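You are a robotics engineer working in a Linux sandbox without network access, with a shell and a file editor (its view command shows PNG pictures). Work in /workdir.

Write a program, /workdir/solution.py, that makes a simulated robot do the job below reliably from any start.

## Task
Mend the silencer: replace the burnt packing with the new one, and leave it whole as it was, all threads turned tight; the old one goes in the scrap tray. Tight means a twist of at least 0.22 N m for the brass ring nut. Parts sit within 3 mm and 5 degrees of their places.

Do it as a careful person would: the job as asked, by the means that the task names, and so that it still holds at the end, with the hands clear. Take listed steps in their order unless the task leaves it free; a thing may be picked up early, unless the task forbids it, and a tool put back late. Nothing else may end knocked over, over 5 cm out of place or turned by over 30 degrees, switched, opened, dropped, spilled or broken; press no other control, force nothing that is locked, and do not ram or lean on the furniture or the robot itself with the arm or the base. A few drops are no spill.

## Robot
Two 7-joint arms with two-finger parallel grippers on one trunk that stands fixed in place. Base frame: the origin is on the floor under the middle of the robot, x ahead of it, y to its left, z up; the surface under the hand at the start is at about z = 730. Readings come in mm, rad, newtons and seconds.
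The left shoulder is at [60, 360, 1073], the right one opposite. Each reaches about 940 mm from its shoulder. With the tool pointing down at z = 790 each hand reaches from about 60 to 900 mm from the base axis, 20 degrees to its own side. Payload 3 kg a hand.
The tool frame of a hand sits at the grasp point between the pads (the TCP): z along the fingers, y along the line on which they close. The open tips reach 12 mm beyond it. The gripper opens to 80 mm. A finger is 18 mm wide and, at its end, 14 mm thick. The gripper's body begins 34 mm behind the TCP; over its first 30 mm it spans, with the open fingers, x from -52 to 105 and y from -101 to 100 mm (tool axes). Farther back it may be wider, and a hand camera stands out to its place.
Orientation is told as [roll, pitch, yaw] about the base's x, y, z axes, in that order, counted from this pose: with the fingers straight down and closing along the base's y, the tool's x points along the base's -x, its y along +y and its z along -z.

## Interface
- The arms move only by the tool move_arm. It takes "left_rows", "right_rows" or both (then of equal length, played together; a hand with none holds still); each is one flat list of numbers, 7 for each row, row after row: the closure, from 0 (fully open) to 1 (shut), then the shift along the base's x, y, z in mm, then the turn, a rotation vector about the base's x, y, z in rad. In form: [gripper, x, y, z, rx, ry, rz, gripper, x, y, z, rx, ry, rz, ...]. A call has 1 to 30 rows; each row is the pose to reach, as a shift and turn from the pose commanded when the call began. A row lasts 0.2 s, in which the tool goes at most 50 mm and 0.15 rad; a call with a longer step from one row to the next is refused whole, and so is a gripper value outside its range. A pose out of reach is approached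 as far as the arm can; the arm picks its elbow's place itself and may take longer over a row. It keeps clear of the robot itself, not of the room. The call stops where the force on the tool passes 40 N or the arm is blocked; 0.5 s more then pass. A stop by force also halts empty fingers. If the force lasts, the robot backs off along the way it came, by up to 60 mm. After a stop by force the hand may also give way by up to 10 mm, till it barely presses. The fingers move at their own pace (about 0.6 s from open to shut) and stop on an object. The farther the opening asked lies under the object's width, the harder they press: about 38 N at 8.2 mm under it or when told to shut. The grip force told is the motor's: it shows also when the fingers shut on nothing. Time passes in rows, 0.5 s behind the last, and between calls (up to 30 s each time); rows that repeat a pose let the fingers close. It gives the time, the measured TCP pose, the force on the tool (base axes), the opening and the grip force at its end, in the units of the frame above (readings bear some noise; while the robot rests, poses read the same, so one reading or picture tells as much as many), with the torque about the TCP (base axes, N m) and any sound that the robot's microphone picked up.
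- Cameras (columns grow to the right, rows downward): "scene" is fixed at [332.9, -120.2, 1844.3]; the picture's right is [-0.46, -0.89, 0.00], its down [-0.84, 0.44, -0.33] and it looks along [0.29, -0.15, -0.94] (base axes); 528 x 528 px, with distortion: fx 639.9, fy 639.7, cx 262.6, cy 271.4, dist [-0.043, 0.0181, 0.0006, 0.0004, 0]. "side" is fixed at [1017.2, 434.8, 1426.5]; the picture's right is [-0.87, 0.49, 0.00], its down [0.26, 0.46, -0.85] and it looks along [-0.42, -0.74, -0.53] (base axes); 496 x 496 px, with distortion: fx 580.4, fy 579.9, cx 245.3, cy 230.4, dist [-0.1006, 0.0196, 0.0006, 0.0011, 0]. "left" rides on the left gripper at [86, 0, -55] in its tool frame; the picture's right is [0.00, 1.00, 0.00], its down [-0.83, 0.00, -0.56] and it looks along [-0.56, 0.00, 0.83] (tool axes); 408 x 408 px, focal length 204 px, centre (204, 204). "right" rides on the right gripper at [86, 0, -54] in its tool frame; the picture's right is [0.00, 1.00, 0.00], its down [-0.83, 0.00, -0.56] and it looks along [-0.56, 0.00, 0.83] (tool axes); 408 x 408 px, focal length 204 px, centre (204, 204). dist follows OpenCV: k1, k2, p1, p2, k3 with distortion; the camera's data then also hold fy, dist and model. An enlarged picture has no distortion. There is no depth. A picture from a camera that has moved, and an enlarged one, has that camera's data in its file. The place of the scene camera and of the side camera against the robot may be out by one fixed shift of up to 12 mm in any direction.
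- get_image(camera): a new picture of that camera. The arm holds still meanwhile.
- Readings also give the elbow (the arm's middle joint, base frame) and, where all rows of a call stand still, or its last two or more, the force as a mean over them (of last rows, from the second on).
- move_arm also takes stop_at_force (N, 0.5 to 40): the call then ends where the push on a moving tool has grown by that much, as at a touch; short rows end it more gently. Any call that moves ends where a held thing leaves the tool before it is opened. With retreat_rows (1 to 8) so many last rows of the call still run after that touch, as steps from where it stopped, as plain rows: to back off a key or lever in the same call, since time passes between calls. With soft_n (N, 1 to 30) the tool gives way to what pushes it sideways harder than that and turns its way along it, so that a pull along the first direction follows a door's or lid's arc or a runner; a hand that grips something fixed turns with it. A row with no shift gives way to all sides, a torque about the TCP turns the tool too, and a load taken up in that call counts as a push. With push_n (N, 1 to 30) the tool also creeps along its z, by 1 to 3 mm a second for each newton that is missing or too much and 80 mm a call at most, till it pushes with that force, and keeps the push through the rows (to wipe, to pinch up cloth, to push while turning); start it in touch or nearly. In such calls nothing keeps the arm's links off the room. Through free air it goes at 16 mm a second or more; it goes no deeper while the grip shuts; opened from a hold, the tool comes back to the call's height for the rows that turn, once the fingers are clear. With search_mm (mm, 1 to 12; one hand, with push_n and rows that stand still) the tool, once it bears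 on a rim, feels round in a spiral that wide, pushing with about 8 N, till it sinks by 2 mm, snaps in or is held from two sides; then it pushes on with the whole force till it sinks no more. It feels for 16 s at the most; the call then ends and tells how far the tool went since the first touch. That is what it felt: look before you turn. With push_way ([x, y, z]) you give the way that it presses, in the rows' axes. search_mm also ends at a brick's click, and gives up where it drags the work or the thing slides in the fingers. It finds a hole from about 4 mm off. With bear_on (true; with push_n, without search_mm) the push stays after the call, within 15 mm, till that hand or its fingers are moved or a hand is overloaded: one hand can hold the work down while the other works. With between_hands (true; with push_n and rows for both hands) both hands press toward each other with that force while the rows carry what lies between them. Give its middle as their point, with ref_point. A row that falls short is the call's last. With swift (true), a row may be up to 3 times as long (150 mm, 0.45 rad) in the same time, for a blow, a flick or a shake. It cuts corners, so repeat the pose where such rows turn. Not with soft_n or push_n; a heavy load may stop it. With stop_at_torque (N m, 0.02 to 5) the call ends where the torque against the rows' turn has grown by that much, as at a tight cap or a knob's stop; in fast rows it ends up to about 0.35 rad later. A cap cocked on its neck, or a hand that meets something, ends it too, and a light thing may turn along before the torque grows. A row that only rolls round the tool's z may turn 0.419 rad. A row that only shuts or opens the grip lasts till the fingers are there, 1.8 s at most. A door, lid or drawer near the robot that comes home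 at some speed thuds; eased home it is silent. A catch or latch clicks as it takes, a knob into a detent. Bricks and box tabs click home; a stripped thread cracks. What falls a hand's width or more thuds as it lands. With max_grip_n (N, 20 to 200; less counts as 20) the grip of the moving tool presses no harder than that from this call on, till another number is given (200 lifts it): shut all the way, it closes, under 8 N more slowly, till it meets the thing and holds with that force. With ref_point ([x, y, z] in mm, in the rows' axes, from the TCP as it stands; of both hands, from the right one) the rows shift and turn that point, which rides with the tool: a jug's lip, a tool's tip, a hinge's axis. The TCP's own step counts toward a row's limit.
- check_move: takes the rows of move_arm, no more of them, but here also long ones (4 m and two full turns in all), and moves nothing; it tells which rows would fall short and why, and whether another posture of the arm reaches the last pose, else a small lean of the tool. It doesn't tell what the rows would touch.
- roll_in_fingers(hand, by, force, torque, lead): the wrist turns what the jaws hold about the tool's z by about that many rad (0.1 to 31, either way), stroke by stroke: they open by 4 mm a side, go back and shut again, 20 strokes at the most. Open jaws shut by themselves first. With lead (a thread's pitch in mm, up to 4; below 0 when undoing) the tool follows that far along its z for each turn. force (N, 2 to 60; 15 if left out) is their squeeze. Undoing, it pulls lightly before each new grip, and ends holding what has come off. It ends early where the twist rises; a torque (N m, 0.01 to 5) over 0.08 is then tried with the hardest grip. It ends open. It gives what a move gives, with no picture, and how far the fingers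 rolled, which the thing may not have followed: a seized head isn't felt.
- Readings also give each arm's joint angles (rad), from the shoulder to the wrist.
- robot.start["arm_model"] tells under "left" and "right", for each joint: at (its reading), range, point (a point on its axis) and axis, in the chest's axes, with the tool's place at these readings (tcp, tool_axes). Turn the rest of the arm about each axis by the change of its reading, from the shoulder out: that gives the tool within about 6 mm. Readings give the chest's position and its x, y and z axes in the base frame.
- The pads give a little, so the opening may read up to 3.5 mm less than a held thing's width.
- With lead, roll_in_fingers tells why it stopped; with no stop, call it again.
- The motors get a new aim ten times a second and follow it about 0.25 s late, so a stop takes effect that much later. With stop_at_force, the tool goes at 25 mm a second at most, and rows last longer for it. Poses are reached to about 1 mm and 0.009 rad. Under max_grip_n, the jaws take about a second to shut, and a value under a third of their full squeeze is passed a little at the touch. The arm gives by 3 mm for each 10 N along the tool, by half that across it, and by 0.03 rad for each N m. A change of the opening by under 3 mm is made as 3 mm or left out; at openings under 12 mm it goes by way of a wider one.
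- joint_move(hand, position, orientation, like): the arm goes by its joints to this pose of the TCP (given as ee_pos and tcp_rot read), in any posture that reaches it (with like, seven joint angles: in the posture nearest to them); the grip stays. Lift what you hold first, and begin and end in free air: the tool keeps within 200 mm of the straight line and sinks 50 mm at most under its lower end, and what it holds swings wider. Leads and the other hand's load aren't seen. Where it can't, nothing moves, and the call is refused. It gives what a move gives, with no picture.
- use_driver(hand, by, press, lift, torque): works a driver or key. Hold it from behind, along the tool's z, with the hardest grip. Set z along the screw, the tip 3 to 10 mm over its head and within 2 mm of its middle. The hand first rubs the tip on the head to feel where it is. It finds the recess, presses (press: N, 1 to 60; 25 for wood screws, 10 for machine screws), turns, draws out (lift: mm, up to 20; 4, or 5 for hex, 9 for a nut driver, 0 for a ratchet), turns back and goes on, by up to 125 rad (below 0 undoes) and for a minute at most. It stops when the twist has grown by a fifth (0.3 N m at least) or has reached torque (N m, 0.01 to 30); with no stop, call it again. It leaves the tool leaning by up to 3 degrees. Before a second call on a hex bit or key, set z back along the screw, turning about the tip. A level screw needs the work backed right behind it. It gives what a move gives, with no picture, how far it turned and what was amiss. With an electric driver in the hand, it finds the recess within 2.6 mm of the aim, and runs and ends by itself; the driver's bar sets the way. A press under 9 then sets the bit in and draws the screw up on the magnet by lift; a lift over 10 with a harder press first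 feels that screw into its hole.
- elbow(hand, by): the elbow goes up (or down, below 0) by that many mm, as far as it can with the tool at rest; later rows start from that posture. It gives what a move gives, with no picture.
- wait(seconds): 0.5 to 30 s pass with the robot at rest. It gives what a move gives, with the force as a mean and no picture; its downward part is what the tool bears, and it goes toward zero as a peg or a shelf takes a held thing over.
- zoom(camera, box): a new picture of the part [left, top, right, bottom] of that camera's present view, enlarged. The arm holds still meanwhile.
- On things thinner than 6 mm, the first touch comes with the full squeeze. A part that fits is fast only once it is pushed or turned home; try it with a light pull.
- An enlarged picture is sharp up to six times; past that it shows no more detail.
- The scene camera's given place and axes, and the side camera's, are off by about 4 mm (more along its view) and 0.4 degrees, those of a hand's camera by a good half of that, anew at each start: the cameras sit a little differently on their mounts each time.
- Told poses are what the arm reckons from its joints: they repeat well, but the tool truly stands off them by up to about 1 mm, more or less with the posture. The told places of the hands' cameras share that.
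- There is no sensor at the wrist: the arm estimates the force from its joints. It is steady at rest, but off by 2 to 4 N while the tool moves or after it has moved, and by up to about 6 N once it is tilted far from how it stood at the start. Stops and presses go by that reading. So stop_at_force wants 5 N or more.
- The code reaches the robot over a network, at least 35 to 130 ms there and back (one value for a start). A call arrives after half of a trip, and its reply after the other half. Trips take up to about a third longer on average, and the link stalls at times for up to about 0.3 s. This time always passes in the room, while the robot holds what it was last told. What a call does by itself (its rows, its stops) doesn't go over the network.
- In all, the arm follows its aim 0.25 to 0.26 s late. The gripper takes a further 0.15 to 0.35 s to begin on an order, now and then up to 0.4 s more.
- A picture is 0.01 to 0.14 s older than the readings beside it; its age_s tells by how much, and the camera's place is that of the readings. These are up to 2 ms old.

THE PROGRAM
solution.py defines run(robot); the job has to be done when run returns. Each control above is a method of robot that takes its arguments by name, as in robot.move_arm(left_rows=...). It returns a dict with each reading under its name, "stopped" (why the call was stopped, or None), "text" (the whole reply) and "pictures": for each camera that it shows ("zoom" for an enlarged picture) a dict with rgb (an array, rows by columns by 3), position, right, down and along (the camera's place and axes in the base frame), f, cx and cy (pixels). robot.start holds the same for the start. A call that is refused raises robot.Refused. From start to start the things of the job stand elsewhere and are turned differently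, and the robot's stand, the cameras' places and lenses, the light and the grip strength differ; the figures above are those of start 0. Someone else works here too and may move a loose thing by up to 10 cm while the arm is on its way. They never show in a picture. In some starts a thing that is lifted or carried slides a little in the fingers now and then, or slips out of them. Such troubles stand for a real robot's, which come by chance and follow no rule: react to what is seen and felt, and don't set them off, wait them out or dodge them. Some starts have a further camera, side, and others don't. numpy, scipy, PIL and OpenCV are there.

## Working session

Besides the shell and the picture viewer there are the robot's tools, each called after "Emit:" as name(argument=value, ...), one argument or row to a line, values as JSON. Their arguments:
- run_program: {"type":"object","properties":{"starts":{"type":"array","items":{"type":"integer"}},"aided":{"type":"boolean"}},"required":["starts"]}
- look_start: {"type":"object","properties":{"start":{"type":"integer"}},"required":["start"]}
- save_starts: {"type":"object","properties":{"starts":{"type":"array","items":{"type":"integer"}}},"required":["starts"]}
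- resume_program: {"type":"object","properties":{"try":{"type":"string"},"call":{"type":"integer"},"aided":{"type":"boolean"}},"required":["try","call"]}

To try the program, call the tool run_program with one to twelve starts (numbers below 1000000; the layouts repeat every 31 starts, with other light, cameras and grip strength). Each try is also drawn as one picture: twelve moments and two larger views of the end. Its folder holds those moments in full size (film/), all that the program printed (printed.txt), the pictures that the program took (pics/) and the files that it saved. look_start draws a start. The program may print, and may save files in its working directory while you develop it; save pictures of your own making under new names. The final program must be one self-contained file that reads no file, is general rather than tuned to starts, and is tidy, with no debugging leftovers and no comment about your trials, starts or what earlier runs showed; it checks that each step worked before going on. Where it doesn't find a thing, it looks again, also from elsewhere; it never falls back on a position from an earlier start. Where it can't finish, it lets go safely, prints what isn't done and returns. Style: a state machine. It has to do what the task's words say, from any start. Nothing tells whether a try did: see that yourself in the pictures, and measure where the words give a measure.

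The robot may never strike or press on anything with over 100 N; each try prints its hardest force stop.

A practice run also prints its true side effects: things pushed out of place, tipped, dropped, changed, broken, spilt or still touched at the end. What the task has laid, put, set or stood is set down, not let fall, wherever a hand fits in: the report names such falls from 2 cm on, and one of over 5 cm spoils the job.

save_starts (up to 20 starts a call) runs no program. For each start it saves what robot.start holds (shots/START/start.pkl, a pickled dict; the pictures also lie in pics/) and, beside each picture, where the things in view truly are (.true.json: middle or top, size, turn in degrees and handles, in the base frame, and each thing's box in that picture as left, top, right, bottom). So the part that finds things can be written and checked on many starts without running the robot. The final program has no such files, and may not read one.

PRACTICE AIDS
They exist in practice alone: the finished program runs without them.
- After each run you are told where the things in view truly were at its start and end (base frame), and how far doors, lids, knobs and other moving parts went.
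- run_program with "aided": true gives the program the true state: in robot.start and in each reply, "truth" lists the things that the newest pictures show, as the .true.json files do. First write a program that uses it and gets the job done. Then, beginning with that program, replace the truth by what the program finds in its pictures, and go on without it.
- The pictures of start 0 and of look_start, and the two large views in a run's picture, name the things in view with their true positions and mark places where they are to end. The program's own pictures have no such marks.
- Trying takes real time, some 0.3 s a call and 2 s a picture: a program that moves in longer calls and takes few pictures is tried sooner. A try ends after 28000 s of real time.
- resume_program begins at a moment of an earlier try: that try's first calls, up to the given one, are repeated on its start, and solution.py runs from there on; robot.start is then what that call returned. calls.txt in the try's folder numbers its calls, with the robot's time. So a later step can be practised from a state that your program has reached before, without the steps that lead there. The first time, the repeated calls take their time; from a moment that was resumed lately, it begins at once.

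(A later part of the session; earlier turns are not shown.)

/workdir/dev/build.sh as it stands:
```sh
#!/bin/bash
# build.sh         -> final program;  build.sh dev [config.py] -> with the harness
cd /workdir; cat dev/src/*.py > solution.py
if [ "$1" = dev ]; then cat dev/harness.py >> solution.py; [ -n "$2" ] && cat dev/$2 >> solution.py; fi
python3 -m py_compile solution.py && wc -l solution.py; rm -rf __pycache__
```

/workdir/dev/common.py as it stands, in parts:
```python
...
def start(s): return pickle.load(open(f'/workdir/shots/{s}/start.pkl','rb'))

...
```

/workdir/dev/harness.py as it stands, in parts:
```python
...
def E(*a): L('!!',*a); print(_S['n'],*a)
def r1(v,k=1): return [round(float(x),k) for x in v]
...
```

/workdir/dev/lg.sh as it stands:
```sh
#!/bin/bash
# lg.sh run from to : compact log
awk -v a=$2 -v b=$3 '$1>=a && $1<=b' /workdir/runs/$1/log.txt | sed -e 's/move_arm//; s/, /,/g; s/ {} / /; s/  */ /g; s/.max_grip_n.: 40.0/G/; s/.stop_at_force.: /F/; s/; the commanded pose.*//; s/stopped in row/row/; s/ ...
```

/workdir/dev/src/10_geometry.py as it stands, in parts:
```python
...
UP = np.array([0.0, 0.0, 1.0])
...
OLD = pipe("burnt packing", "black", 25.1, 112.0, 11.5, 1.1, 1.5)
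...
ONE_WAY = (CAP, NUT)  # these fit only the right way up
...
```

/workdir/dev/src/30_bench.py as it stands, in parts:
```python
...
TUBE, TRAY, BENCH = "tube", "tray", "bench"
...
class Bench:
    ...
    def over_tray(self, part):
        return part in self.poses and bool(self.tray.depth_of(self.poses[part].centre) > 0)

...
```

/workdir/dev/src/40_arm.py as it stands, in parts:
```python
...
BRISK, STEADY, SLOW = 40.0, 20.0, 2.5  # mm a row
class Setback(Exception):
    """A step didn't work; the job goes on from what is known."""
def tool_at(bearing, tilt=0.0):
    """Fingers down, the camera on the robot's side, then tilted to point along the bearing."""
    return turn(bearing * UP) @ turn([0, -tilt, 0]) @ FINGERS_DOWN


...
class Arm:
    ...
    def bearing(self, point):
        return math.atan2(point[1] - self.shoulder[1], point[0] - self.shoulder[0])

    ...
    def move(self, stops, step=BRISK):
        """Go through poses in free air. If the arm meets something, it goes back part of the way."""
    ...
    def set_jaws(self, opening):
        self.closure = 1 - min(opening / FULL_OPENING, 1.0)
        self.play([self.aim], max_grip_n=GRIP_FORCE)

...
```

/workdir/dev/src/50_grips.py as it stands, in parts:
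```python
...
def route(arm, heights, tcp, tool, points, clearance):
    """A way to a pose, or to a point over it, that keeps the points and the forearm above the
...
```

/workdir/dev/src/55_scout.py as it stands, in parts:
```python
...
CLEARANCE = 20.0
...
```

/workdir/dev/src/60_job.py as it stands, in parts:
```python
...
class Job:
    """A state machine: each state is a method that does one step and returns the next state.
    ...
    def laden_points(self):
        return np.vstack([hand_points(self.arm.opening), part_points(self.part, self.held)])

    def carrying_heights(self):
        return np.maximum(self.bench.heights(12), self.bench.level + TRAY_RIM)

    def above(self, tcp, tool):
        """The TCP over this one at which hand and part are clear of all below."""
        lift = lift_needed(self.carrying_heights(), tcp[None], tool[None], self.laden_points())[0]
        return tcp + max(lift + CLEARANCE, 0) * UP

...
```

```bash
cd /workdir; dev/lg.sh 035_start63 160 226 210 | grep -v " fit \|== decide\|== straighten" | head -90
```

```text
160 458s 3 [649.2,-417.5,798.1] [0.002,-0.003,-0.094] F [1.7,0.7,0.5] w 78.8 q7 -0.033 el [299.0,-378.0,1295.0] 
161 463s 24 {F7.0} [649.3,-418.0,743.7] [0.002,-0.003,-0.094] F [1.1,-0.9,2.6] w 78.8 q7 -0.038 el [325.0,-380.0,1263.0] 
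162 465s 1 {G} [648.9,-418.0,743.4] [0.004,0.003,-0.094] F [0.9,-0.6,3.3] w 56.4 q7 -0.04 el [325.0,-380.0,1263.0] 
162 465s == lift end cap tube
163 468s 13 {F25.0} [649.6,-418.0,797.8] [0.004,0.003,-0.094] F [0.4,-1.5,-1.9] w 56.4 q7 -0.035 el [299.0,-378.0,1295.0] 
164 468s == carry end cap tube
166 472s 16 [760.5,-305.3,959.2] [0.002,0.003,0.077] F [0.8,0.1,0.9] w 56.4 q7 0.007 el [302.0,-344.0,1291.0] 
166 472s == align end cap tube
168 474s 3 [760.5,-305.4,959.2] [0.002,0.003,0.077] F [0.9,0.2,0.9] w 56.4 q7 0.009 el [302.0,-344.0,1291.0] 
168 474s == set_down end cap tube
169 479s 22 {F7.0} [760.9,-305.2,910.2] [0.002,0.003,0.077] F [1.1,1.6,0.9] w 56.4 q7 0.009 el [316.0,-343.0,1275.0] 
169 479s == release end cap tube
170 480s 1 {G} [761.0,-305.1,910.4] [0.002,0.003,0.082] F [0.9,1.6,1.4] w 79.3 q7 0.003 el [316.0,-343.0,1275.0] 
170 480s SLID blue end cap [-0.0,0.0,2.0] [1.0,0.0,10.0] at [ 760. -305. 900.] tilt 0 release
171 482s 8 [760.6,-305.0,959.8] [0.002,0.003,0.082] F [-0.2,0.4,0.7] w 79.3 q7 0.002 el [302.0,-344.0,1291.0] 
172 482s == reach ring nut tube
174 486s 1 {G} [760.6,-305.0,959.7] [0.002,0.003,0.082] F [-0.3,0.4,0.6] w 44.5 q7 0.002 el [302.0,-344.0,1291.0] 
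175 489s 14 [761.3,-711.9,898.5] [-0.014,-0.602,-1.049] F [4.4,16.6,3.0] w 44.5 q7 0.841 el [343.0,-405.0,1230.0] 
176 491s 19 {F7.0} [761.9,-713.1,896.8] [-0.024,-0.607,-1.049] F [-0.7,5.1,5.1] w 44.5 q7 0.853 el [345.0,-403.0,1227.0] row 3: TOUCH
177 492s 20 {F10.0} [761.7,-712.8,885.8] [-0.028,-0.609,-1.052] F [0.2,0.8,2.9] w 44.5 q7 0.866 el [348.0,-403.0,1221.0] row 4: the force on the tool passed its limit at 40 N (the readings are from after the st
177 492s !! reach row 4: the force on the tool passed its limit at 40 N (the readings are from after the
177 492s !! setback the hand met something on its way down
177 492s == recover ring nut tube
178 494s wait 0 {'seconds': 1.5} [761.7,-712.7,886.2] [-0.023,-0.609,-1.051] F [0.1,0.8,2.5] w 44.5 q7 0.86 el [348.0,-404.0,1221.0] 
179 496s 8 [761.7,-712.9,935.8] [-0.023,-0.607,-1.051] F [1.5,-0.3,1.5] w 44.5 q7 0.833 el [334.0,-400.0,1247.0] 
180 498s 1 {G} [761.8,-712.6,935.8] [-0.023,-0.607,-1.053] F [2.0,0.6,1.8] w 79.8 q7 0.833 el [334.0,-400.0,1247.0] 
181 500s 8 [677.9,-612.8,1000.4] [0.007,0.002,-0.867] F [1.6,0.3,-2.0] w 80.1 q7 0.401 el [259.0,-416.0,1326.0] 
182 501s elbow 0 {'hand': 'right','by': 150} [677.9,-612.8,1000.3] [0.007,0.002,-0.869] F [1.6,0.4,-2.0] w 80.1 q7 0.401 el [259.0,-416.0,1326.0] ['right hand out of reach,approached as far as the arm can: row 
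182 501s == reach ring nut tube
184 503s 1 {G} [677.9,-612.8,1000.3] [0.007,0.002,-0.869] F [1.6,0.4,-1.9] w 58.0 q7 0.401 el [259.0,-416.0,1326.0] 
185 509s 27 [756.5,-716.4,898.5] [0.0,0.837,2.108] F [1.6,-0.7,2.7] w 57.7 q7 -1.468 el [328.0,-440.0,1242.0] 
186 510s 20 {F7.0} [755.3,-716.1,892.0] [0.0,0.838,2.105] F [-2.4,-0.3,1.6] w 58.0 q7 -1.449 el [330.0,-440.0,1239.0] row 3: TOUCH
187 512s 19 {F10.0} [755.4,-716.2,887.0] [0.003,0.839,2.103] F [-1.2,0.3,1.6] w 58.0 q7 -1.436 el [332.0,-439.0,1236.0] row 3: TOUCH
187 512s !! setback the hand met something on its way down
187 512s == recover ring nut bench
188 514s wait 0 {'seconds': 1.5} [755.4,-716.3,887.0] [0.004,0.837,2.1] F [-2.0,1.5,0.9] w 58.0 q7 -1.438 el [332.0,-440.0,1236.0] 
189 516s 8 [756.1,-716.3,936.6] [-0.01,0.834,2.096] F [-1.1,1.8,-4.1] w 57.7 q7 -1.555 el [313.0,-441.0,1263.0] 
190 518s 1 {G} [759.7,-711.0,937.9] [-0.023,0.832,2.089] F [4.5,5.0,0.0] w 78.5 q7 -1.552 el [313.0,-440.0,1263.0] 
191 524s 27 [676.1,-611.8,1000.2] [-0.002,0.0,-0.874] F [0.8,-0.2,-0.2] w 79.8 q7 0.41 el [259.0,-414.0,1327.0] 
192 525s elbow 0 {'hand': 'right','by': 150} [676.1,-611.8,1000.2] [-0.002,0.0,-0.873] F [0.8,-0.2,-0.3] w 79.8 q7 0.41 el [259.0,-414.0,1327.0] ['right hand out of reach,approached as far as the arm can: row 1
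192 525s == reach ring nut tube
194 528s 1 {G} [676.1,-611.8,1000.2] [-0.002,0.0,-0.873] F [0.7,-0.1,-0.2] w 58.0 q7 0.41 el [259.0,-414.0,1327.0] 
195 534s 27 [756.4,-716.1,897.3] [0.002,0.836,2.111] F [1.2,1.3,2.8] w 57.7 q7 -1.47 el [328.0,-440.0,1242.0] 
196 535s 20 {F7.0} [756.0,-716.2,895.3] [0.001,0.838,2.108] F [2.0,2.1,2.1] w 57.7 q7 -1.463 el [329.0,-440.0,1241.0] row 3: TOUCH
197 537s 19 {F10.0} [755.1,-716.3,872.1] [0.01,0.838,2.105] F [-2.0,-0.8,0.0] w 58.0 q7 -1.412 el [337.0,-439.0,1227.0] row 7: TOUCH
197 537s !! setback the hand met something on its way down
197 537s == recover ring nut bench
198 539s wait 0 {'seconds': 1.5} [755.1,-716.3,872.1] [0.009,0.836,2.103] F [-1.9,-0.8,0.3] w 58.0 q7 -1.412 el [337.0,-439.0,1227.0] 
199 541s 8 [755.4,-716.3,922.9] [-0.001,0.836,2.103] F [-0.7,3.4,-4.1] w 57.7 q7 -1.522 el [318.0,-440.0,1256.0] 
200 543s 1 {G} [758.8,-711.2,924.6] [-0.016,0.836,2.093] F [5.6,5.4,-0.3] w 78.5 q7 -1.518 el [318.0,-438.0,1257.0] 
201 549s 27 [675.7,-611.7,1001.5] [-0.002,0.002,-0.871] F [-0.3,1.0,1.1] w 79.8 q7 0.408 el [258.0,-414.0,1327.0] 
202 550s elbow 0 {'hand': 'right','by': 150} [675.6,-611.6,1001.3] [-0.002,0.002,-0.871] F [-0.3,1.0,1.1] w 79.8 q7 0.408 el [258.0,-414.0,1327.0] ['right hand out of reach,approached as far as the arm can: row
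202 550s == reach ring nut tube
204 553s 1 {G} [675.6,-611.6,1001.4] [-0.002,0.002,-0.871] F [-0.3,1.0,1.1] w 57.7 q7 0.408 el [258.0,-414.0,1327.0] 
205 559s 27 [755.3,-716.4,898.1] [0.0,0.835,2.101] F [0.2,1.7,2.2] w 57.7 q7 -1.473 el [327.0,-440.0,1243.0] 
206 560s 20 {F7.0} [755.6,-716.4,898.2] [0.0,0.834,2.099] F [1.5,-0.3,1.5] w 57.7 q7 -1.473 el [327.0,-440.0,1243.0] row 2: TOUCH
207 562s 20 {F10.0} [755.0,-716.6,879.6] [0.004,0.834,2.098] F [0.5,1.0,1.6] w 58.0 q7 -1.431 el [334.0,-439.0,1232.0] row 6: TOUCH
207 562s !! setback the hand met something on its way down
207 562s == recover ring nut bench
208 564s wait 0 {'seconds': 1.5} [755.7,-716.4,880.5] [-0.002,0.833,2.101] F [0.2,1.1,0.8] w 57.7 q7 -1.436 el [334.0,-440.0,1232.0] 
209 566s 8 [755.1,-716.5,929.4] [-0.006,0.831,2.096] F [-0.4,4.3,-3.0] w 57.7 q7 -1.545 el [315.0,-441.0,1260.0] 
210 568s 1 {G} [758.3,-711.3,930.7] [-0.019,0.829,2.084] F [6.9,6.9,0.0] w 78.3 q7 -1.539 el [316.0,-439.0,1260.0] 
211 574s 27 [674.5,-612.1,1000.9] [0.0,-0.002,-0.873] F [2.6,0.4,1.2] w 79.8 q7 0.405 el [257.0,-414.0,1328.0] 
212 575s elbow 0 {'hand': 'right','by': 150} [674.5,-612.1,1000.8] [0.0,-0.002,-0.871] F [2.5,0.5,1.2] w 79.8 q7 0.405 el [257.0,-414.0,1328.0] ['right hand out of reach,approached as far as the arm can: row 1'
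212 575s == reach ring nut tube
214 578s 1 {G} [674.5,-612.1,1000.8] [0.0,-0.002,-0.871] F [2.5,0.5,1.2] w 57.7 q7 0.405 el [257.0,-414.0,1328.0] 
215 584s 27 [755.9,-716.6,897.8] [-0.003,0.836,2.1] F [1.1,0.5,4.3] w 57.5 q7 -1.466 el [328.0,-439.0,1242.0] 
216 585s 20 {F7.0} [755.3,-716.3,890.6] [-0.003,0.836,2.1] F [0.7,-0.1,3.9] w 57.7 q7 -1.449 el [331.0,-439.0,1238.0] row 4: TOUCH
217 589s 18 {F10.0} [755.8,-716.4,810.8] [-0.002,0.838,2.101] F [3.0,1.2,4.0] w 57.5 q7 -1.278 el [357.0,-438.0,1185.0] 
218 589s == grasp ring nut bench
219 591s 3 [754.4,-716.4,810.4] [-0.002,0.838,2.099] F [3.5,0.3,3.1] w 57.5 q7 -1.272 el [357.0,-438.0,1185.0] 
220 597s 27 {F7.0} [754.1,-716.2,749.2] [-0.004,0.836,2.099] F [2.5,-0.5,2.6] w 57.7 q7 -1.162 el [370.0,-439.0,1138.0] 
221 598s 1 {G} [754.1,-716.2,749.3] [-0.005,0.838,2.098] F [2.9,-1.2,2.6] w 34.8 q7 -1.161 el [370.0,-439.0,1138.0] 
221 598s == lift ring nut bench
222 601s 13 {F25.0} [753.8,-716.5,803.2] [-0.005,0.836,2.098] F [0.3,-0.4,1.0] w 34.8 q7 -1.253 el [359.0,-438.0,1180.0] 
223 601s == carry ring nut bench
225 604s 30 [737.2,-670.5,815.0] [-0.462,0.703,1.461] F [1.8,0.0,1.8] w 0.0 q7 -0.717 el [356.0,-393.0,1206.0] row 5: the held thing left the tool
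225 604s !! SLID brass ring nut [8.0,-0.0,11.0] [-65.0,24.0,41.0] at [ 736. -651. 737.] tilt 180 carry
225 604s !! setback the arm was stopped: row 5: the held thing left the tool
225 604s == recover ring nut bench
226 606s wait 0 {'seconds': 1.5} [737.2,-670.5,815.1] [-0.461,0.705,1.464] F [1.2,0.0,2.2] w 0.0 q7 -0.723 el [356.0,-393.0,1206.0] 
```

Emit:
run_program(
  starts=[73,74,76,77,78,79,80,82,83,88],
  aided=true,
)

```text
start 73: the program ran to its end; ended at 656 s after 206 calls; force stops 0; side effects: none; picture: runs/036_start73/film.png
truly, at the start (base frame, mm): new packing middle [830.0, -159.0, 786.0], turned -46.0 degrees; silencer sleeve middle [760.0, -305.0, 832.0], turned -90.0 degrees; blue end cap middle [760.0, -305.0, 900.0], turned -90.0 degrees; brass ring nut middle [760.0, -305.0, 918.0], turned -90.0 degrees; scrap tray top [674.0, -190.0, 734.0], turned -86.0 degrees; large white bulb middle [580.0, 83.0, 757.0], turned -90.0 degrees; round orange lens middle [605.0, 200.0, 754.0], turned -90.0 degrees; small orange bulb middle [580.0, 35.0, 754.0], turned -90.0 degrees; round orange lens middle [705.0, 200.0, 754.0], turned -90.0 degrees; chrome reflector bowl middle [670.0, 115.0, 741.0], turned -90.0 degrees; small orange bulb middle [580.0, -13.0, 754.0], turned -90.0 degrees
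truly, at the end (base frame, mm): new packing middle [761.0, -305.0, 831.0], turned -56.0 degrees; silencer sleeve middle [760.0, -305.0, 832.0], turned -120.0 degrees; blue end cap middle [761.0, -305.0, 900.0], turned -89.0 degrees; brass ring nut middle [760.0, -305.0, 918.0], turned -61.0 degrees; burnt packing middle [676.0, -190.0, 790.0], turned -109.0 degrees; scrap tray top [674.0, -190.0, 734.0], turned -86.0 degrees
The silencer is mended, its nut is tight, and the burnt packing is in the tray.
t 656.2 calls 206 cpu 29 setbacks 0

start 74: the program ran to its end; ended at 756 s after 254 calls; force stops 0; side effects: none; picture: runs/036_start74/film.png
truly, at the start (base frame, mm): new packing middle [778.0, -153.0, 786.0], turned -27.0 degrees; silencer sleeve middle [760.0, -305.0, 832.0], turned -90.0 degrees; blue end cap middle [760.0, -305.0, 900.0], turned -90.0 degrees; brass ring nut middle [760.0, -305.0, 918.0], turned -90.0 degrees; scrap tray top [621.0, -203.0, 734.0], turned -89.0 degrees
truly, at the end (base frame, mm): new packing middle [760.0, -305.0, 831.0], turned -38.0 degrees; silencer sleeve middle [760.0, -305.0, 832.0], turned -79.0 degrees; blue end cap middle [760.0, -305.0, 900.0], turned -95.0 degrees; brass ring nut middle [760.0, -305.0, 918.0], turned -6.0 degrees; burnt packing middle [624.0, -204.0, 790.0], turned -64.0 degrees; scrap tray top [621.0, -203.0, 734.0], turned -89.0 degrees
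173 MOVED brass ring nut [ 708. -455.  737.] [ 680. -522.  737.] tilt 0 reach tcp [707.0, -454.0, 894.0]
lift: the ring nut slipped out of the fingers
The silencer is mended, its nut is tight, and the burnt packing is in the tray.
t 755.9 calls 254 cpu 38 setbacks 1

start 76: the program ran to its end; ended at 636 s after 205 calls; force stops 0; side effects: none; picture: runs/036_start76/film.png
truly, at the start (base frame, mm): new packing middle [828.0, -189.0, 786.0], turned 101.0 degrees; silencer sleeve middle [760.0, -305.0, 832.0], turned -90.0 degrees; blue end cap middle [760.0, -305.0, 900.0], turned -90.0 degrees; brass ring nut middle [760.0, -305.0, 918.0], turned -90.0 degrees; scrap tray top [641.0, -200.0, 734.0], turned -91.0 degrees; large white bulb middle [580.0, 83.0, 757.0], turned -90.0 degrees; round orange lens middle [705.0, 200.0, 754.0], turned -90.0 degrees; round orange lens middle [605.0, 200.0, 754.0], turned -90.0 degrees; small orange bulb middle [580.0, 35.0, 754.0], turned -90.0 degrees; chrome reflector bowl middle [670.0, 115.0, 741.0], turned -90.0 degrees; wide red lens middle [695.0, -50.0, 757.0], turned -90.0 degrees; red reflector button middle [660.0, 43.0, 737.0], turned -90.0 degrees; small orange bulb middle [580.0, -13.0, 754.0], turned -90.0 degrees; bulb rack middle [580.0, 35.0, 737.0], turned -90.0 degrees; black lamp housing middle [785.0, 65.0, 744.0], turned -90.0 degrees
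truly, at the end (base frame, mm): new packing middle [760.0, -305.0, 831.0], turned 77.0 degrees; silencer sleeve middle [760.0, -305.0, 832.0], turned -90.0 degrees; blue end cap middle [760.0, -305.0, 900.0], turned -90.0 degrees; brass ring nut middle [760.0, -305.0, 918.0], turned -64.0 degrees; burnt packing middle [641.0, -202.0, 790.0], turned -94.0 degrees; scrap tray top [641.0, -200.0, 734.0], turned -91.0 degrees
The silencer is mended, its nut is tight, and the burnt packing is in the tray.
t 636.2 calls 205 cpu 25 setbacks 0

start 77: the program ran to its end; ended at 739 s after 213 calls; force stops 0; side effects: none; picture: runs/036_start77/film.png
truly, at the start (base frame, mm): new packing middle [827.0, -215.0, 786.0], turned -61.0 degrees; silencer sleeve middle [760.0, -305.0, 832.0], turned -90.0 degrees; blue end cap middle [760.0, -305.0, 900.0], turned -90.0 degrees; brass ring nut middle [760.0, -305.0, 918.0], turned -90.0 degrees; scrap tray top [616.0, -225.0, 734.0], turned -97.0 degrees
truly, at the end (base frame, mm): new packing middle [760.0, -305.0, 831.0], turned -82.0 degrees; silencer sleeve middle [760.0, -305.0, 832.0], turned -91.0 degrees; blue end cap middle [760.0, -305.0, 900.0], turned -90.0 degrees; brass ring nut middle [760.0, -305.0, 918.0], turned -102.0 degrees; burnt packing middle [614.0, -225.0, 790.0], turned -67.0 degrees; scrap tray top [616.0, -225.0, 734.0], turned -97.0 degrees
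46 SLID brass ring nut [1.0, 1.0, 0.0] [1.0, -2.0, 0.0] at [ 724. -415.  831.] tilt 0 carry
The silencer is mended, its nut is tight, and the burnt packing is in the tray.
t 738.5 calls 213 cpu 27 setbacks 0

start 78: the program ran to its end; ended at 646 s after 209 calls; force stops 0; side effects: none; picture: runs/036_start78/film.png
truly, at the start (base frame, mm): new packing middle [890.0, -168.0, 786.0], turned -176.0 degrees; silencer sleeve middle [760.0, -255.0, 832.0], turned -90.0 degrees; blue end cap middle [760.0, -255.0, 900.0], turned -90.0 degrees; brass ring nut middle [760.0, -255.0, 918.0], turned -90.0 degrees; scrap tray top [648.0, -153.0, 734.0], turned -89.0 degrees; wide red lens middle [695.0, 0.0, 757.0], turned -90.0 degrees; small orange bulb middle [580.0, 37.0, 754.0], turned -90.0 degrees; small orange bulb middle [580.0, 85.0, 754.0], turned -90.0 degrees; large white bulb middle [580.0, 133.0, 757.0], turned -90.0 degrees; bulb rack middle [580.0, 85.0, 737.0], turned -90.0 degrees; red reflector button middle [660.0, 93.0, 737.0], turned -90.0 degrees; chrome reflector bowl middle [670.0, 165.0, 741.0], turned -90.0 degrees; round orange lens middle [605.0, 250.0, 754.0], turned -90.0 degrees
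truly, at the end (base frame, mm): new packing middle [760.0, -256.0, 831.0], turned -152.0 degrees; silencer sleeve middle [760.0, -255.0, 832.0], turned -90.0 degrees; blue end cap middle [760.0, -255.0, 900.0], turned -91.0 degrees; brass ring nut middle [760.0, -255.0, 918.0], turned -43.0 degrees; burnt packing middle [648.0, -155.0, 790.0], turned -94.0 degrees; scrap tray top [648.0, -153.0, 734.0], turned -89.0 degrees
The silencer is mended, its nut is tight, and the burnt packing is in the tray.
t 645.8 calls 209 cpu 27 setbacks 0

start 79: the program ran to its end; ended at 781 s after 271 calls; force stops 0; side effects: none; picture: runs/036_start79/film.png
truly, at the start (base frame, mm): new packing middle [683.0, -263.0, 786.0], turned 120.0 degrees; silencer sleeve middle [760.0, -255.0, 832.0], turned -90.0 degrees; blue end cap middle [760.0, -255.0, 900.0], turned -90.0 degrees; brass ring nut middle [760.0, -255.0, 918.0], turned -90.0 degrees; scrap tray top [667.0, -139.0, 734.0], turned -91.0 degrees
truly, at the end (base frame, mm): new packing middle [760.0, -255.0, 831.0], turned 119.0 degrees; silencer sleeve middle [760.0, -255.0, 832.0], turned 125.0 degrees; blue end cap middle [760.0, -255.0, 900.0], turned -90.0 degrees; brass ring nut middle [760.0, -255.0, 918.0], turned -58.0 degrees; burnt packing middle [668.0, -137.0, 790.0], turned -93.0 degrees; scrap tray top [667.0, -139.0, 734.0], turned -91.0 degrees
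lift: the sleeve slipped out of the fingers
152 carry ['heard: thud']
152 SLID silencer sleeve [2.0, 1.0, 58.0] [-84.0, -87.0, 242.0] at [ 816. -419.  759.] tilt 90 carry
carry: the arm was stopped: stopped in row 14 (right hand): the held thing left the tool; the commanded pose is now the measured one
153 SLID silencer sleeve [-84.0, -87.0, 242.0] [-108.0, -75.0, 242.0] at [ 841. -408.  759.] tilt 90 recover
The silencer is mended, its nut is tight, and the burnt packing is in the tray.
t 781.2 calls 271 cpu 42 setbacks 2

start 80: the program ran to its end; ended at 684 s after 207 calls; force stops 0; side effects: none; picture: runs/036_start80/film.png
truly, at the start (base frame, mm): new packing middle [798.0, -58.0, 786.0], turned 16.0 degrees; silencer sleeve middle [760.0, -255.0, 832.0], turned -90.0 degrees; blue end cap middle [760.0, -255.0, 900.0], turned -90.0 degrees; brass ring nut middle [760.0, -255.0, 918.0], turned -90.0 degrees; scrap tray top [624.0, -213.0, 734.0], turned -82.0 degrees; small orange bulb middle [580.0, 37.0, 754.0], turned -90.0 degrees; small orange bulb middle [580.0, 85.0, 754.0], turned -90.0 degrees; large white bulb middle [580.0, 133.0, 757.0], turned -90.0 degrees; wide red lens middle [695.0, 0.0, 757.0], turned -90.0 degrees; bulb rack middle [580.0, 85.0, 737.0], turned -90.0 degrees; red reflector button middle [660.0, 93.0, 737.0], turned -90.0 degrees; chrome reflector bowl middle [670.0, 165.0, 741.0], turned -90.0 degrees; round orange lens middle [605.0, 250.0, 754.0], turned -90.0 degrees; round orange lens middle [705.0, 250.0, 754.0], turned -90.0 degrees
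truly, at the end (base frame, mm): new packing middle [760.0, -254.0, 831.0], turned -13.0 degrees; silencer sleeve middle [760.0, -255.0, 832.0], turned -91.0 degrees; blue end cap middle [760.0, -255.0, 900.0], turned -106.0 degrees; brass ring nut middle [760.0, -255.0, 918.0], turned -62.0 degrees; burnt packing middle [624.0, -213.0, 790.0], turned -100.0 degrees; scrap tray top [624.0, -213.0, 734.0], turned -82.0 degrees
43 SLID brass ring nut [0.0, 0.0, 5.0] [3.0, -0.0, 6.0] at [ 705. -357.  826.] tilt 0 carry
The silencer is mended, its nut is tight, and the burnt packing is in the tray.
t 684.4 calls 207 cpu 26 setbacks 0

start 82: the program ran to its end; ended at 658 s after 203 calls; force stops 0; side effects: none; picture: runs/036_start82/film.png
truly, at the start (base frame, mm): new packing middle [809.0, -102.0, 786.0], turned 98.0 degrees; silencer sleeve middle [760.0, -305.0, 832.0], turned -90.0 degrees; blue end cap middle [760.0, -305.0, 900.0], turned -90.0 degrees; brass ring nut middle [760.0, -305.0, 918.0], turned -90.0 degrees; scrap tray top [620.0, -256.0, 734.0], turned -108.0 degrees
truly, at the end (base frame, mm): new packing middle [761.0, -305.0, 831.0], turned 53.0 degrees; silencer sleeve middle [760.0, -305.0, 832.0], turned -91.0 degrees; blue end cap middle [760.0, -305.0, 900.0], turned -95.0 degrees; brass ring nut middle [760.0, -305.0, 918.0], turned -58.0 degrees; burnt packing middle [616.0, -255.0, 790.0], turned -69.0 degrees; scrap tray top [620.0, -256.0, 734.0], turned -108.0 degrees
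The silencer is mended, its nut is tight, and the burnt packing is in the tray.
t 658.2 calls 203 cpu 26 setbacks 0

start 83: the program ran to its end; ended at 710 s after 233 calls; force stops 0; side effects: none; picture: runs/036_start83/film.png
truly, at the start (base frame, mm): new packing middle [800.0, -80.0, 786.0], turned -12.0 degrees; silencer sleeve middle [760.0, -255.0, 832.0], turned -90.0 degrees; blue end cap middle [760.0, -255.0, 900.0], turned -90.0 degrees; brass ring nut middle [760.0, -255.0, 918.0], turned -90.0 degrees; scrap tray top [616.0, -179.0, 734.0], turned -92.0 degrees
truly, at the end (base frame, mm): new packing middle [760.0, -254.0, 831.0], turned -55.0 degrees; silencer sleeve middle [760.0, -255.0, 832.0], turned -90.0 degrees; blue end cap middle [760.0, -255.0, 900.0], turned -90.0 degrees; brass ring nut middle [760.0, -255.0, 918.0], turned -147.0 degrees; burnt packing middle [618.0, -182.0, 790.0], turned -66.0 degrees; scrap tray top [616.0, -179.0, 734.0], turned -92.0 degrees
178 MOVED brass ring nut [ 708. -405.  737.] [ 757. -377.  737.] tilt 0 grasp tcp [708.0, -406.0, 790.0]
grasp: the fingers didn't close on the ring nut
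The silencer is mended, its nut is tight, and the burnt packing is in the tray.
t 709.7 calls 233 cpu 32 setbacks 1

start 88: the program ran to its end; ended at 669 s after 206 calls; force stops 0; side effects: none; picture: runs/036_start88/film.png
truly, at the start (base frame, mm): new packing middle [642.0, 472.0, 786.0], turned -172.0 degrees; silencer sleeve middle [753.0, 322.0, 832.0], turned -45.0 degrees; blue end cap middle [753.0, 322.0, 900.0], turned -45.0 degrees; brass ring nut middle [753.0, 322.0, 918.0], turned -45.0 degrees; scrap tray top [627.0, 257.0, 734.0], turned -42.0 degrees
truly, at the end (base frame, mm): new packing middle [754.0, 322.0, 831.0], turned 159.0 degrees; silencer sleeve middle [753.0, 322.0, 832.0], turned -45.0 degrees; blue end cap middle [753.0, 322.0, 900.0], turned -15.0 degrees; brass ring nut middle [753.0, 322.0, 918.0], turned 80.0 degrees; burnt packing middle [628.0, 255.0, 790.0], turned -52.0 degrees; scrap tray top [627.0, 257.0, 734.0], turned -42.0 degrees; door middle [435.0, -506.0, 999.0], turned to 0.1 degrees (shut 0.0, open 100.0)
truly, parts that move: door turns from 0 (shut) to 100 (open) degrees: 0.1 at the start, 0.1 to 0.1 on the way, 0.1 at the end
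The silencer is mended, its nut is tight, and the burnt packing is in the tray.
t 669.0 calls 206 cpu 28 setbacks 0
```

```bash
cd /workdir; for f in c_drop.py c_drop2.py c_flip.py; do echo "## $f"; cat dev/$f; done
```

```text
## c_drop.py

# practice drops: the fingers open for a moment while a part is carried
_R={}
def _around(r,name,k):
    job=_S['job']; key=[a for a in k if a.endswith('_rows')]
    if 'rng' not in _R:
        _R['rng']=np.random.default_rng(int(abs(r.start['left_ee_pos'][0]*10+r.start['right_ee_pos'][1]*1000))); _R['n']=0
    rng=_R['rng']
    if name=='move_arm' and job and job.held is not None and _R['n']<MOST_INJECT and len(k[key[0]])>=7*8 and rng.random()<P_DROP.get(_S['state'],0)*P_PART.get(job.part,1):
        rows=np.array(k[key[0]]).reshape(-1,7); n=rng.integers(0,len(rows)-3); rows=rows[:n+4]
        rows[n:,0]=1-(2*job.part.radius+7)/80; _R['n']+=1
        r.move_arm(**{**k,key[0]:[float(x) for x in rows.ravel()]})
        rep=r.move_arm(**{key[0]:[1.0,0,0,0,0,0,0]}); rep['stopped']='INJECTED DROP'
        E('INJECT',job.part.name,_S['state'],'from',r1(rep[key[0][:-5]+'_ee_pos'],0))
        return rep
    return getattr(r,name)(**k)
INJECT['around']=_around
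MOST_INJECT=4; P_DROP=dict(carry=0.4,lift=0.05,set_down=0.05); P_PART={}
## c_drop2.py

# practice drops: the fingers open for a moment while a part is carried
_R={}
def _around(r,name,k):
    job=_S['job']; key=[a for a in k if a.endswith('_rows')]
    if 'rng' not in _R:
        _R['rng']=np.random.default_rng(int(abs(r.start['left_ee_pos'][0]*10+r.start['right_ee_pos'][1]*1000))); _R['n']=0
    rng=_R['rng']
    if name=='move_arm' and job and job.held is not None and _R['n']<MOST_INJECT and len(k[key[0]])>=7*8 and rng.random()<P_DROP.get(_S['state'],0)*(job.goal!=BENCH):
        rows=np.array(k[key[0]]).reshape(-1,7); n=rng.integers(0,len(rows)-3); rows=rows[:n+4]
        rows[n:,0]=1-(2*job.part.radius+7)/80; _R['n']+=1
        r.move_arm(**{**k,key[0]:[float(x) for x in rows.ravel()]})
        rep=r.move_arm(**{key[0]:[1.0,0,0,0,0,0,0]}); rep['stopped']='INJECTED DROP'
        E('INJECT',job.part.name,_S['state'],'from',r1(rep[key[0][:-5]+'_ee_pos'],0))
        return rep
    return getattr(r,name)(**k)
INJECT['around']=_around
MOST_INJECT=4; P_DROP=dict(carry=0.1,lift=0.05,set_down=0.6); P_PART={}
## c_flip.py

# practice: the cap and the nut are first turned upside down on the tube, to be put right again
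_F=dict(done=set(),now=None); _decide=Job.decide; _plan=Job.plan
def _d(self):
    b=self.bench
    for p in ONE_WAY:
        if b.stack==MENDED[:MENDED.index(p)+1] and p not in _F['done'] and len(b.poses)==5 and b.poses[p].axis[2]>0.9:
            _F['done'].add(p); _F['now']=p; E('FLIP',p.name)
    p=_F['now']
    if p in b.poses:
        if b.poses[p].axis[2]>-0.9: self.part,self.goal,self.posture=p,OVERTURNED,None; return self.reach
        _F['now']=None; E('FLIPPED',p.name)
    return _decide(self)
def _p(self,pose,grips,source=None):
    if _F['now'] is not self.part: return _plan(self,pose,grips,source)
    for goal in dict.fromkeys((self.goal,LYING)):
        t=Postures(self.arm,self.bench,self.part,grips,self.bench.goal_poses(self.part,goal,self.arm.shoulder),PLANNED_DROP if source else MOST_DROP)
        for q in (ways_to_take(grips,source,t) if source else t.rehearsed(0))[:8]:
            if self.arm.reaches(q.tcp,q.tool,q.rise): self.goal=goal; return q
_d.__name__='decide'; Job.decide=_d; Job.plan=_p
```

```bash
cd /workdir; cat > dev/c_tray.py <<'E'

# practice: the nut and the cap are let fall into the tray
_R=dict(done=set()); _carry=Job.carry
def _c(self):
    arm,b=self.arm,self.bench
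    if 'rng' not in _R:
        _R['rng']=np.random.default_rng(int(abs(self.robot.start['left_ee_pos'][0]*10))); _R['when']={p:_R['rng'].choice([BENCH,TUBE]) for p in ONE_WAY}
    rng=_R['rng']
    if self.part in ONE_WAY and self.part not in _R['done'] and self.goal==_R['when'][self.part]:
        _R['done'].add(self.part)
        s=rng.choice([-1,1])*52 if b.over_tray(OLD) else rng.uniform(-45,45)
        p=b.tray.centre+s*b.tray.along+rng.uniform(-15,15)*np.cross(UP,b.tray.along)+90*UP
        tool=tool_at(arm.bearing(p))
        arm.move(route(arm,self.carrying_heights(),self.above(p,tool),tool,self.laden_points(),CLEARANCE),STEADY)
        E('INJECT',self.part.name,'from',r1(arm.tcp,0))
        arm.set_jaws(2*self.part.radius+9); arm.set_jaws(0)
        raise Setback('injected')
    return _carry(self)
_c.__name__='carry'; Job.carry=_c
E
dev/build.sh dev c_tray.py
```

```text
2059 solution.py
```

Emit:
run_program(
  starts=[76,82,88],
  aided=true,
)

```text
start 76: the program ran to its end; ended at 1438 s after 793 calls; force stops 0; side effects: none; picture: runs/037_start76/film.png
truly, at the start (base frame, mm): new packing middle [828.0, -189.0, 786.0], turned 101.0 degrees; silencer sleeve middle [760.0, -305.0, 832.0], turned -90.0 degrees; blue end cap middle [760.0, -305.0, 900.0], turned -90.0 degrees; brass ring nut middle [760.0, -305.0, 918.0], turned -90.0 degrees; scrap tray top [641.0, -200.0, 734.0], turned -91.0 degrees; large white bulb middle [580.0, 83.0, 757.0], turned -90.0 degrees; round orange lens middle [705.0, 200.0, 754.0], turned -90.0 degrees; round orange lens middle [605.0, 200.0, 754.0], turned -90.0 degrees; small orange bulb middle [580.0, 35.0, 754.0], turned -90.0 degrees; chrome reflector bowl middle [670.0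, 115.0, 741.0], turned -90.0 degrees; wide red lens middle [695.0, -50.0, 757.0], turned -90.0 degrees; red reflector button middle [660.0, 43.0, 737.0], turned -90.0 degrees; small orange bulb middle [580.0, -13.0, 754.0], turned -90.0 degrees; bulb rack middle [580.0, 35.0, 737.0], turned -90.0 degrees; black lamp housing middle [785.0, 65.0, 744.0], turned -90.0 degrees
truly, at the end (base frame, mm): new packing middle [760.0, -305.0, 831.0], turned 77.0 degrees; silencer sleeve middle [760.0, -305.0, 832.0], turned -91.0 degrees; blue end cap middle [760.0, -305.0, 900.0], turned -149.0 degrees; brass ring nut middle [596.0, -207.0, 741.0], turned -30.0 degrees; burnt packing middle [662.0, -200.0, 790.0], turned -93.0 degrees; scrap tray top [640.0, -200.0, 734.0], turned -92.0 degrees; scrap tray middle [640.0, -200.0, 747.0], turned -92.0 degrees; small orange bulb middle [580.0, -13.0, 754.0], turned -90.0 degrees; small orange bulb middle [580.0, 35.0, 754.0], turned -90.0 degrees; wide red lens middle [695.0, -50.0, 757.0], turned -90.0 degrees; bulb rack middle [580.0, 35.0, 737.0], turned -90.0 degrees; large white bulb middle [580.0, 83.0, 757.0], turned -90.0 degrees; red reflector button middle [660.0, 43.0, 737.0], turned -90.0 degrees; chrome reflector bowl middle [670.0, 115.0, 741.0], turned -90.0 degrees
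65 INJECT end cap from [673.0, -190.0, 883.0]
66 lift ['heard: thud']
66 SLID blue end cap [1.0, 1.0, 10.0] [1.0, 0.0, 137.0] at [ 672. -189.  746.] tilt 0 lift
carry: injected
112 make_room end cap
119 MOVED blue end cap [ 672. -189.  745.] [ 678. -188.  745.] tilt 0 make_room tcp [671.0, -188.0, 771.0]
128 make_room end cap
147 make_room end cap
154 MOVED blue end cap [ 678. -188.  745.] [ 665. -201.  745.] tilt 0 make_room tcp [678.0, -187.0, 768.0]
278 INJECT ring nut from [586.0, -212.0, 880.0]
279 lift ['heard: thud']
279 SLID brass ring nut [-2.0, 0.0, 7.0] [4.0, -1.0, 139.0] at [ 584. -213.  741.] tilt 0 lift
carry: injected
310 make_room ring nut
376 make_room ring nut
385 MOVED burnt packing [ 641. -202.  790.] [ 652. -203.  790.] tilt 0 make_room tcp [590.0, -213.0, 810.0]
419 make_room ring nut
424 make_room ring nut
431 MOVED brass ring nut [ 590. -213.  741.] [ 596. -207.  741.] tilt 0 make_room tcp [588.0, -212.0, 763.0]
692 search stopped in row 11 (right hand): the arm was blocked (forearm on something outside); the commanded pose is now 
search: the arm was stopped: stopped in row 11 (right hand): the arm was blocked (forearm on something outside); the commanded pose is now the measured one
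774 make_room ring nut
774 make_room burnt packing
781 MOVED burnt packing [ 652. -203.  790.] [ 662. -200.  790.] tilt 0 make_room tcp [653.0, -202.0, 858.0]
789 make_room ring nut
789 make_room burnt packing
789 make_room ring nut
789 make_room burnt packing
789 make_room ring nut
789 make_room burnt packing
789 make_room ring nut
789 make_room burnt packing
789 make_room ring nut
789 make_room burnt packing
Not done: the silencer isn't put together with the new packing.
Not done: the ring nut hasn't been turned tight.
792 give_up stopped in row 10 (right hand): the arm was blocked (forearm on something outside); the commanded pose is now 
give_up: the arm was stopped: stopped in row 10 (right hand): the arm was blocked (forearm on something outside); the commanded pose is now the measured one
t 1438.1 calls 793 cpu 378 setbacks 4

start 82: the program ran to its end; ended at 433 s after 208 calls; force stops 0; side effects: none; picture: runs/037_start82/film.png
truly, at the start (base frame, mm): new packing middle [809.0, -102.0, 786.0], turned 98.0 degrees; silencer sleeve middle [760.0, -305.0, 832.0], turned -90.0 degrees; blue end cap middle [760.0, -305.0, 900.0], turned -90.0 degrees; brass ring nut middle [760.0, -305.0, 918.0], turned -90.0 degrees; scrap tray top [620.0, -256.0, 734.0], turned -108.0 degrees
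truly, at the end (base frame, mm): new packing middle [809.0, -102.0, 786.0], turned 98.0 degrees; silencer sleeve middle [760.0, -305.0, 832.0], turned -90.0 degrees; blue end cap middle [604.0, -264.0, 759.0], turned -84.0 degrees; brass ring nut middle [606.0, -267.0, 741.0], turned -36.0 degrees; burnt packing middle [760.0, -305.0, 831.0], turned -90.0 degrees; scrap tray top [620.0, -256.0, 734.0], turned -108.0 degrees
43 INJECT ring nut from [607.0, -266.0, 821.0]
44 SLID brass ring nut [1.0, -1.0, 6.0] [1.0, -1.0, 80.0] at [ 606. -267.  741.] tilt 0 lift
carry: injected
82 INJECT end cap from [605.0, -264.0, 821.0]
83 SLID blue end cap [1.0, -0.0, 11.0] [1.0, -0.0, 62.0] at [ 604. -264.  759.] tilt 0 lift
carry: injected
The end cap wasn't found.
Not done: the new packing isn't in the silencer.
Not done: the silencer isn't put together with the new packing.
Not done: the ring nut hasn't been turned tight.
Not done: the burnt packing hasn't been set down in the tray.
t 433.2 calls 208 cpu 78 setbacks 2

start 88: the program ran to its end; ended at 1003 s after 398 calls; force stops 0; side effects: none; picture: runs/037_start88/film.png
truly, at the start (base frame, mm): new packing middle [642.0, 472.0, 786.0], turned -172.0 degrees; silencer sleeve middle [753.0, 322.0, 832.0], turned -45.0 degrees; blue end cap middle [753.0, 322.0, 900.0], turned -45.0 degrees; brass ring nut middle [753.0, 322.0, 918.0], turned -45.0 degrees; scrap tray top [627.0, 257.0, 734.0], turned -42.0 degrees
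truly, at the end (base frame, mm): new packing middle [753.0, 321.0, 831.0], turned 156.0 degrees; silencer sleeve middle [753.0, 322.0, 832.0], turned -29.0 degrees; blue end cap middle [753.0, 321.0, 900.0], turned -40.0 degrees; brass ring nut middle [753.0, 322.0, 918.0], turned -23.0 degrees; burnt packing middle [625.0, 261.0, 790.0], turned -37.0 degrees; scrap tray top [626.0, 259.0, 734.0], turned -42.0 degrees; door middle [435.0, -506.0, 999.0], turned to 0.1 degrees (shut 0.0, open 100.0)
truly, parts that move: door turns from 0 (shut) to 100 (open) degrees: 0.1 at the start, 0.1 to 0.1 on the way, 0.1 at the end
58 INJECT end cap from [625.0, 266.0, 821.0]
59 SLID blue end cap [6.0, -0.0, 13.0] [2.0, -43.0, 70.0] at [616. 224. 751.] tilt 14 lift
60 SLID blue end cap [2.0, -43.0, 70.0] [-2.0, -45.0, 76.0] at [620. 222. 745.] tilt 0 lift
carry: injected
107 make_room end cap
126 make_room end cap
133 MOVED blue end cap [620. 222. 745.] [622. 240. 745.] tilt 0 make_room tcp [620.0, 222.0, 768.0]
251 INJECT ring nut from [590.0, 221.0, 879.0]
252 lift ['heard: thud']
252 SLID brass ring nut [-1.0, -0.0, 6.0] [-1.0, -0.0, 137.0] at [590. 221. 741.] tilt 0 lift
carry: injected
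301 make_room ring nut
The silencer is mended, its nut is tight, and the burnt packing is in the tray.
t 1002.8 calls 398 cpu 84 setbacks 2
```

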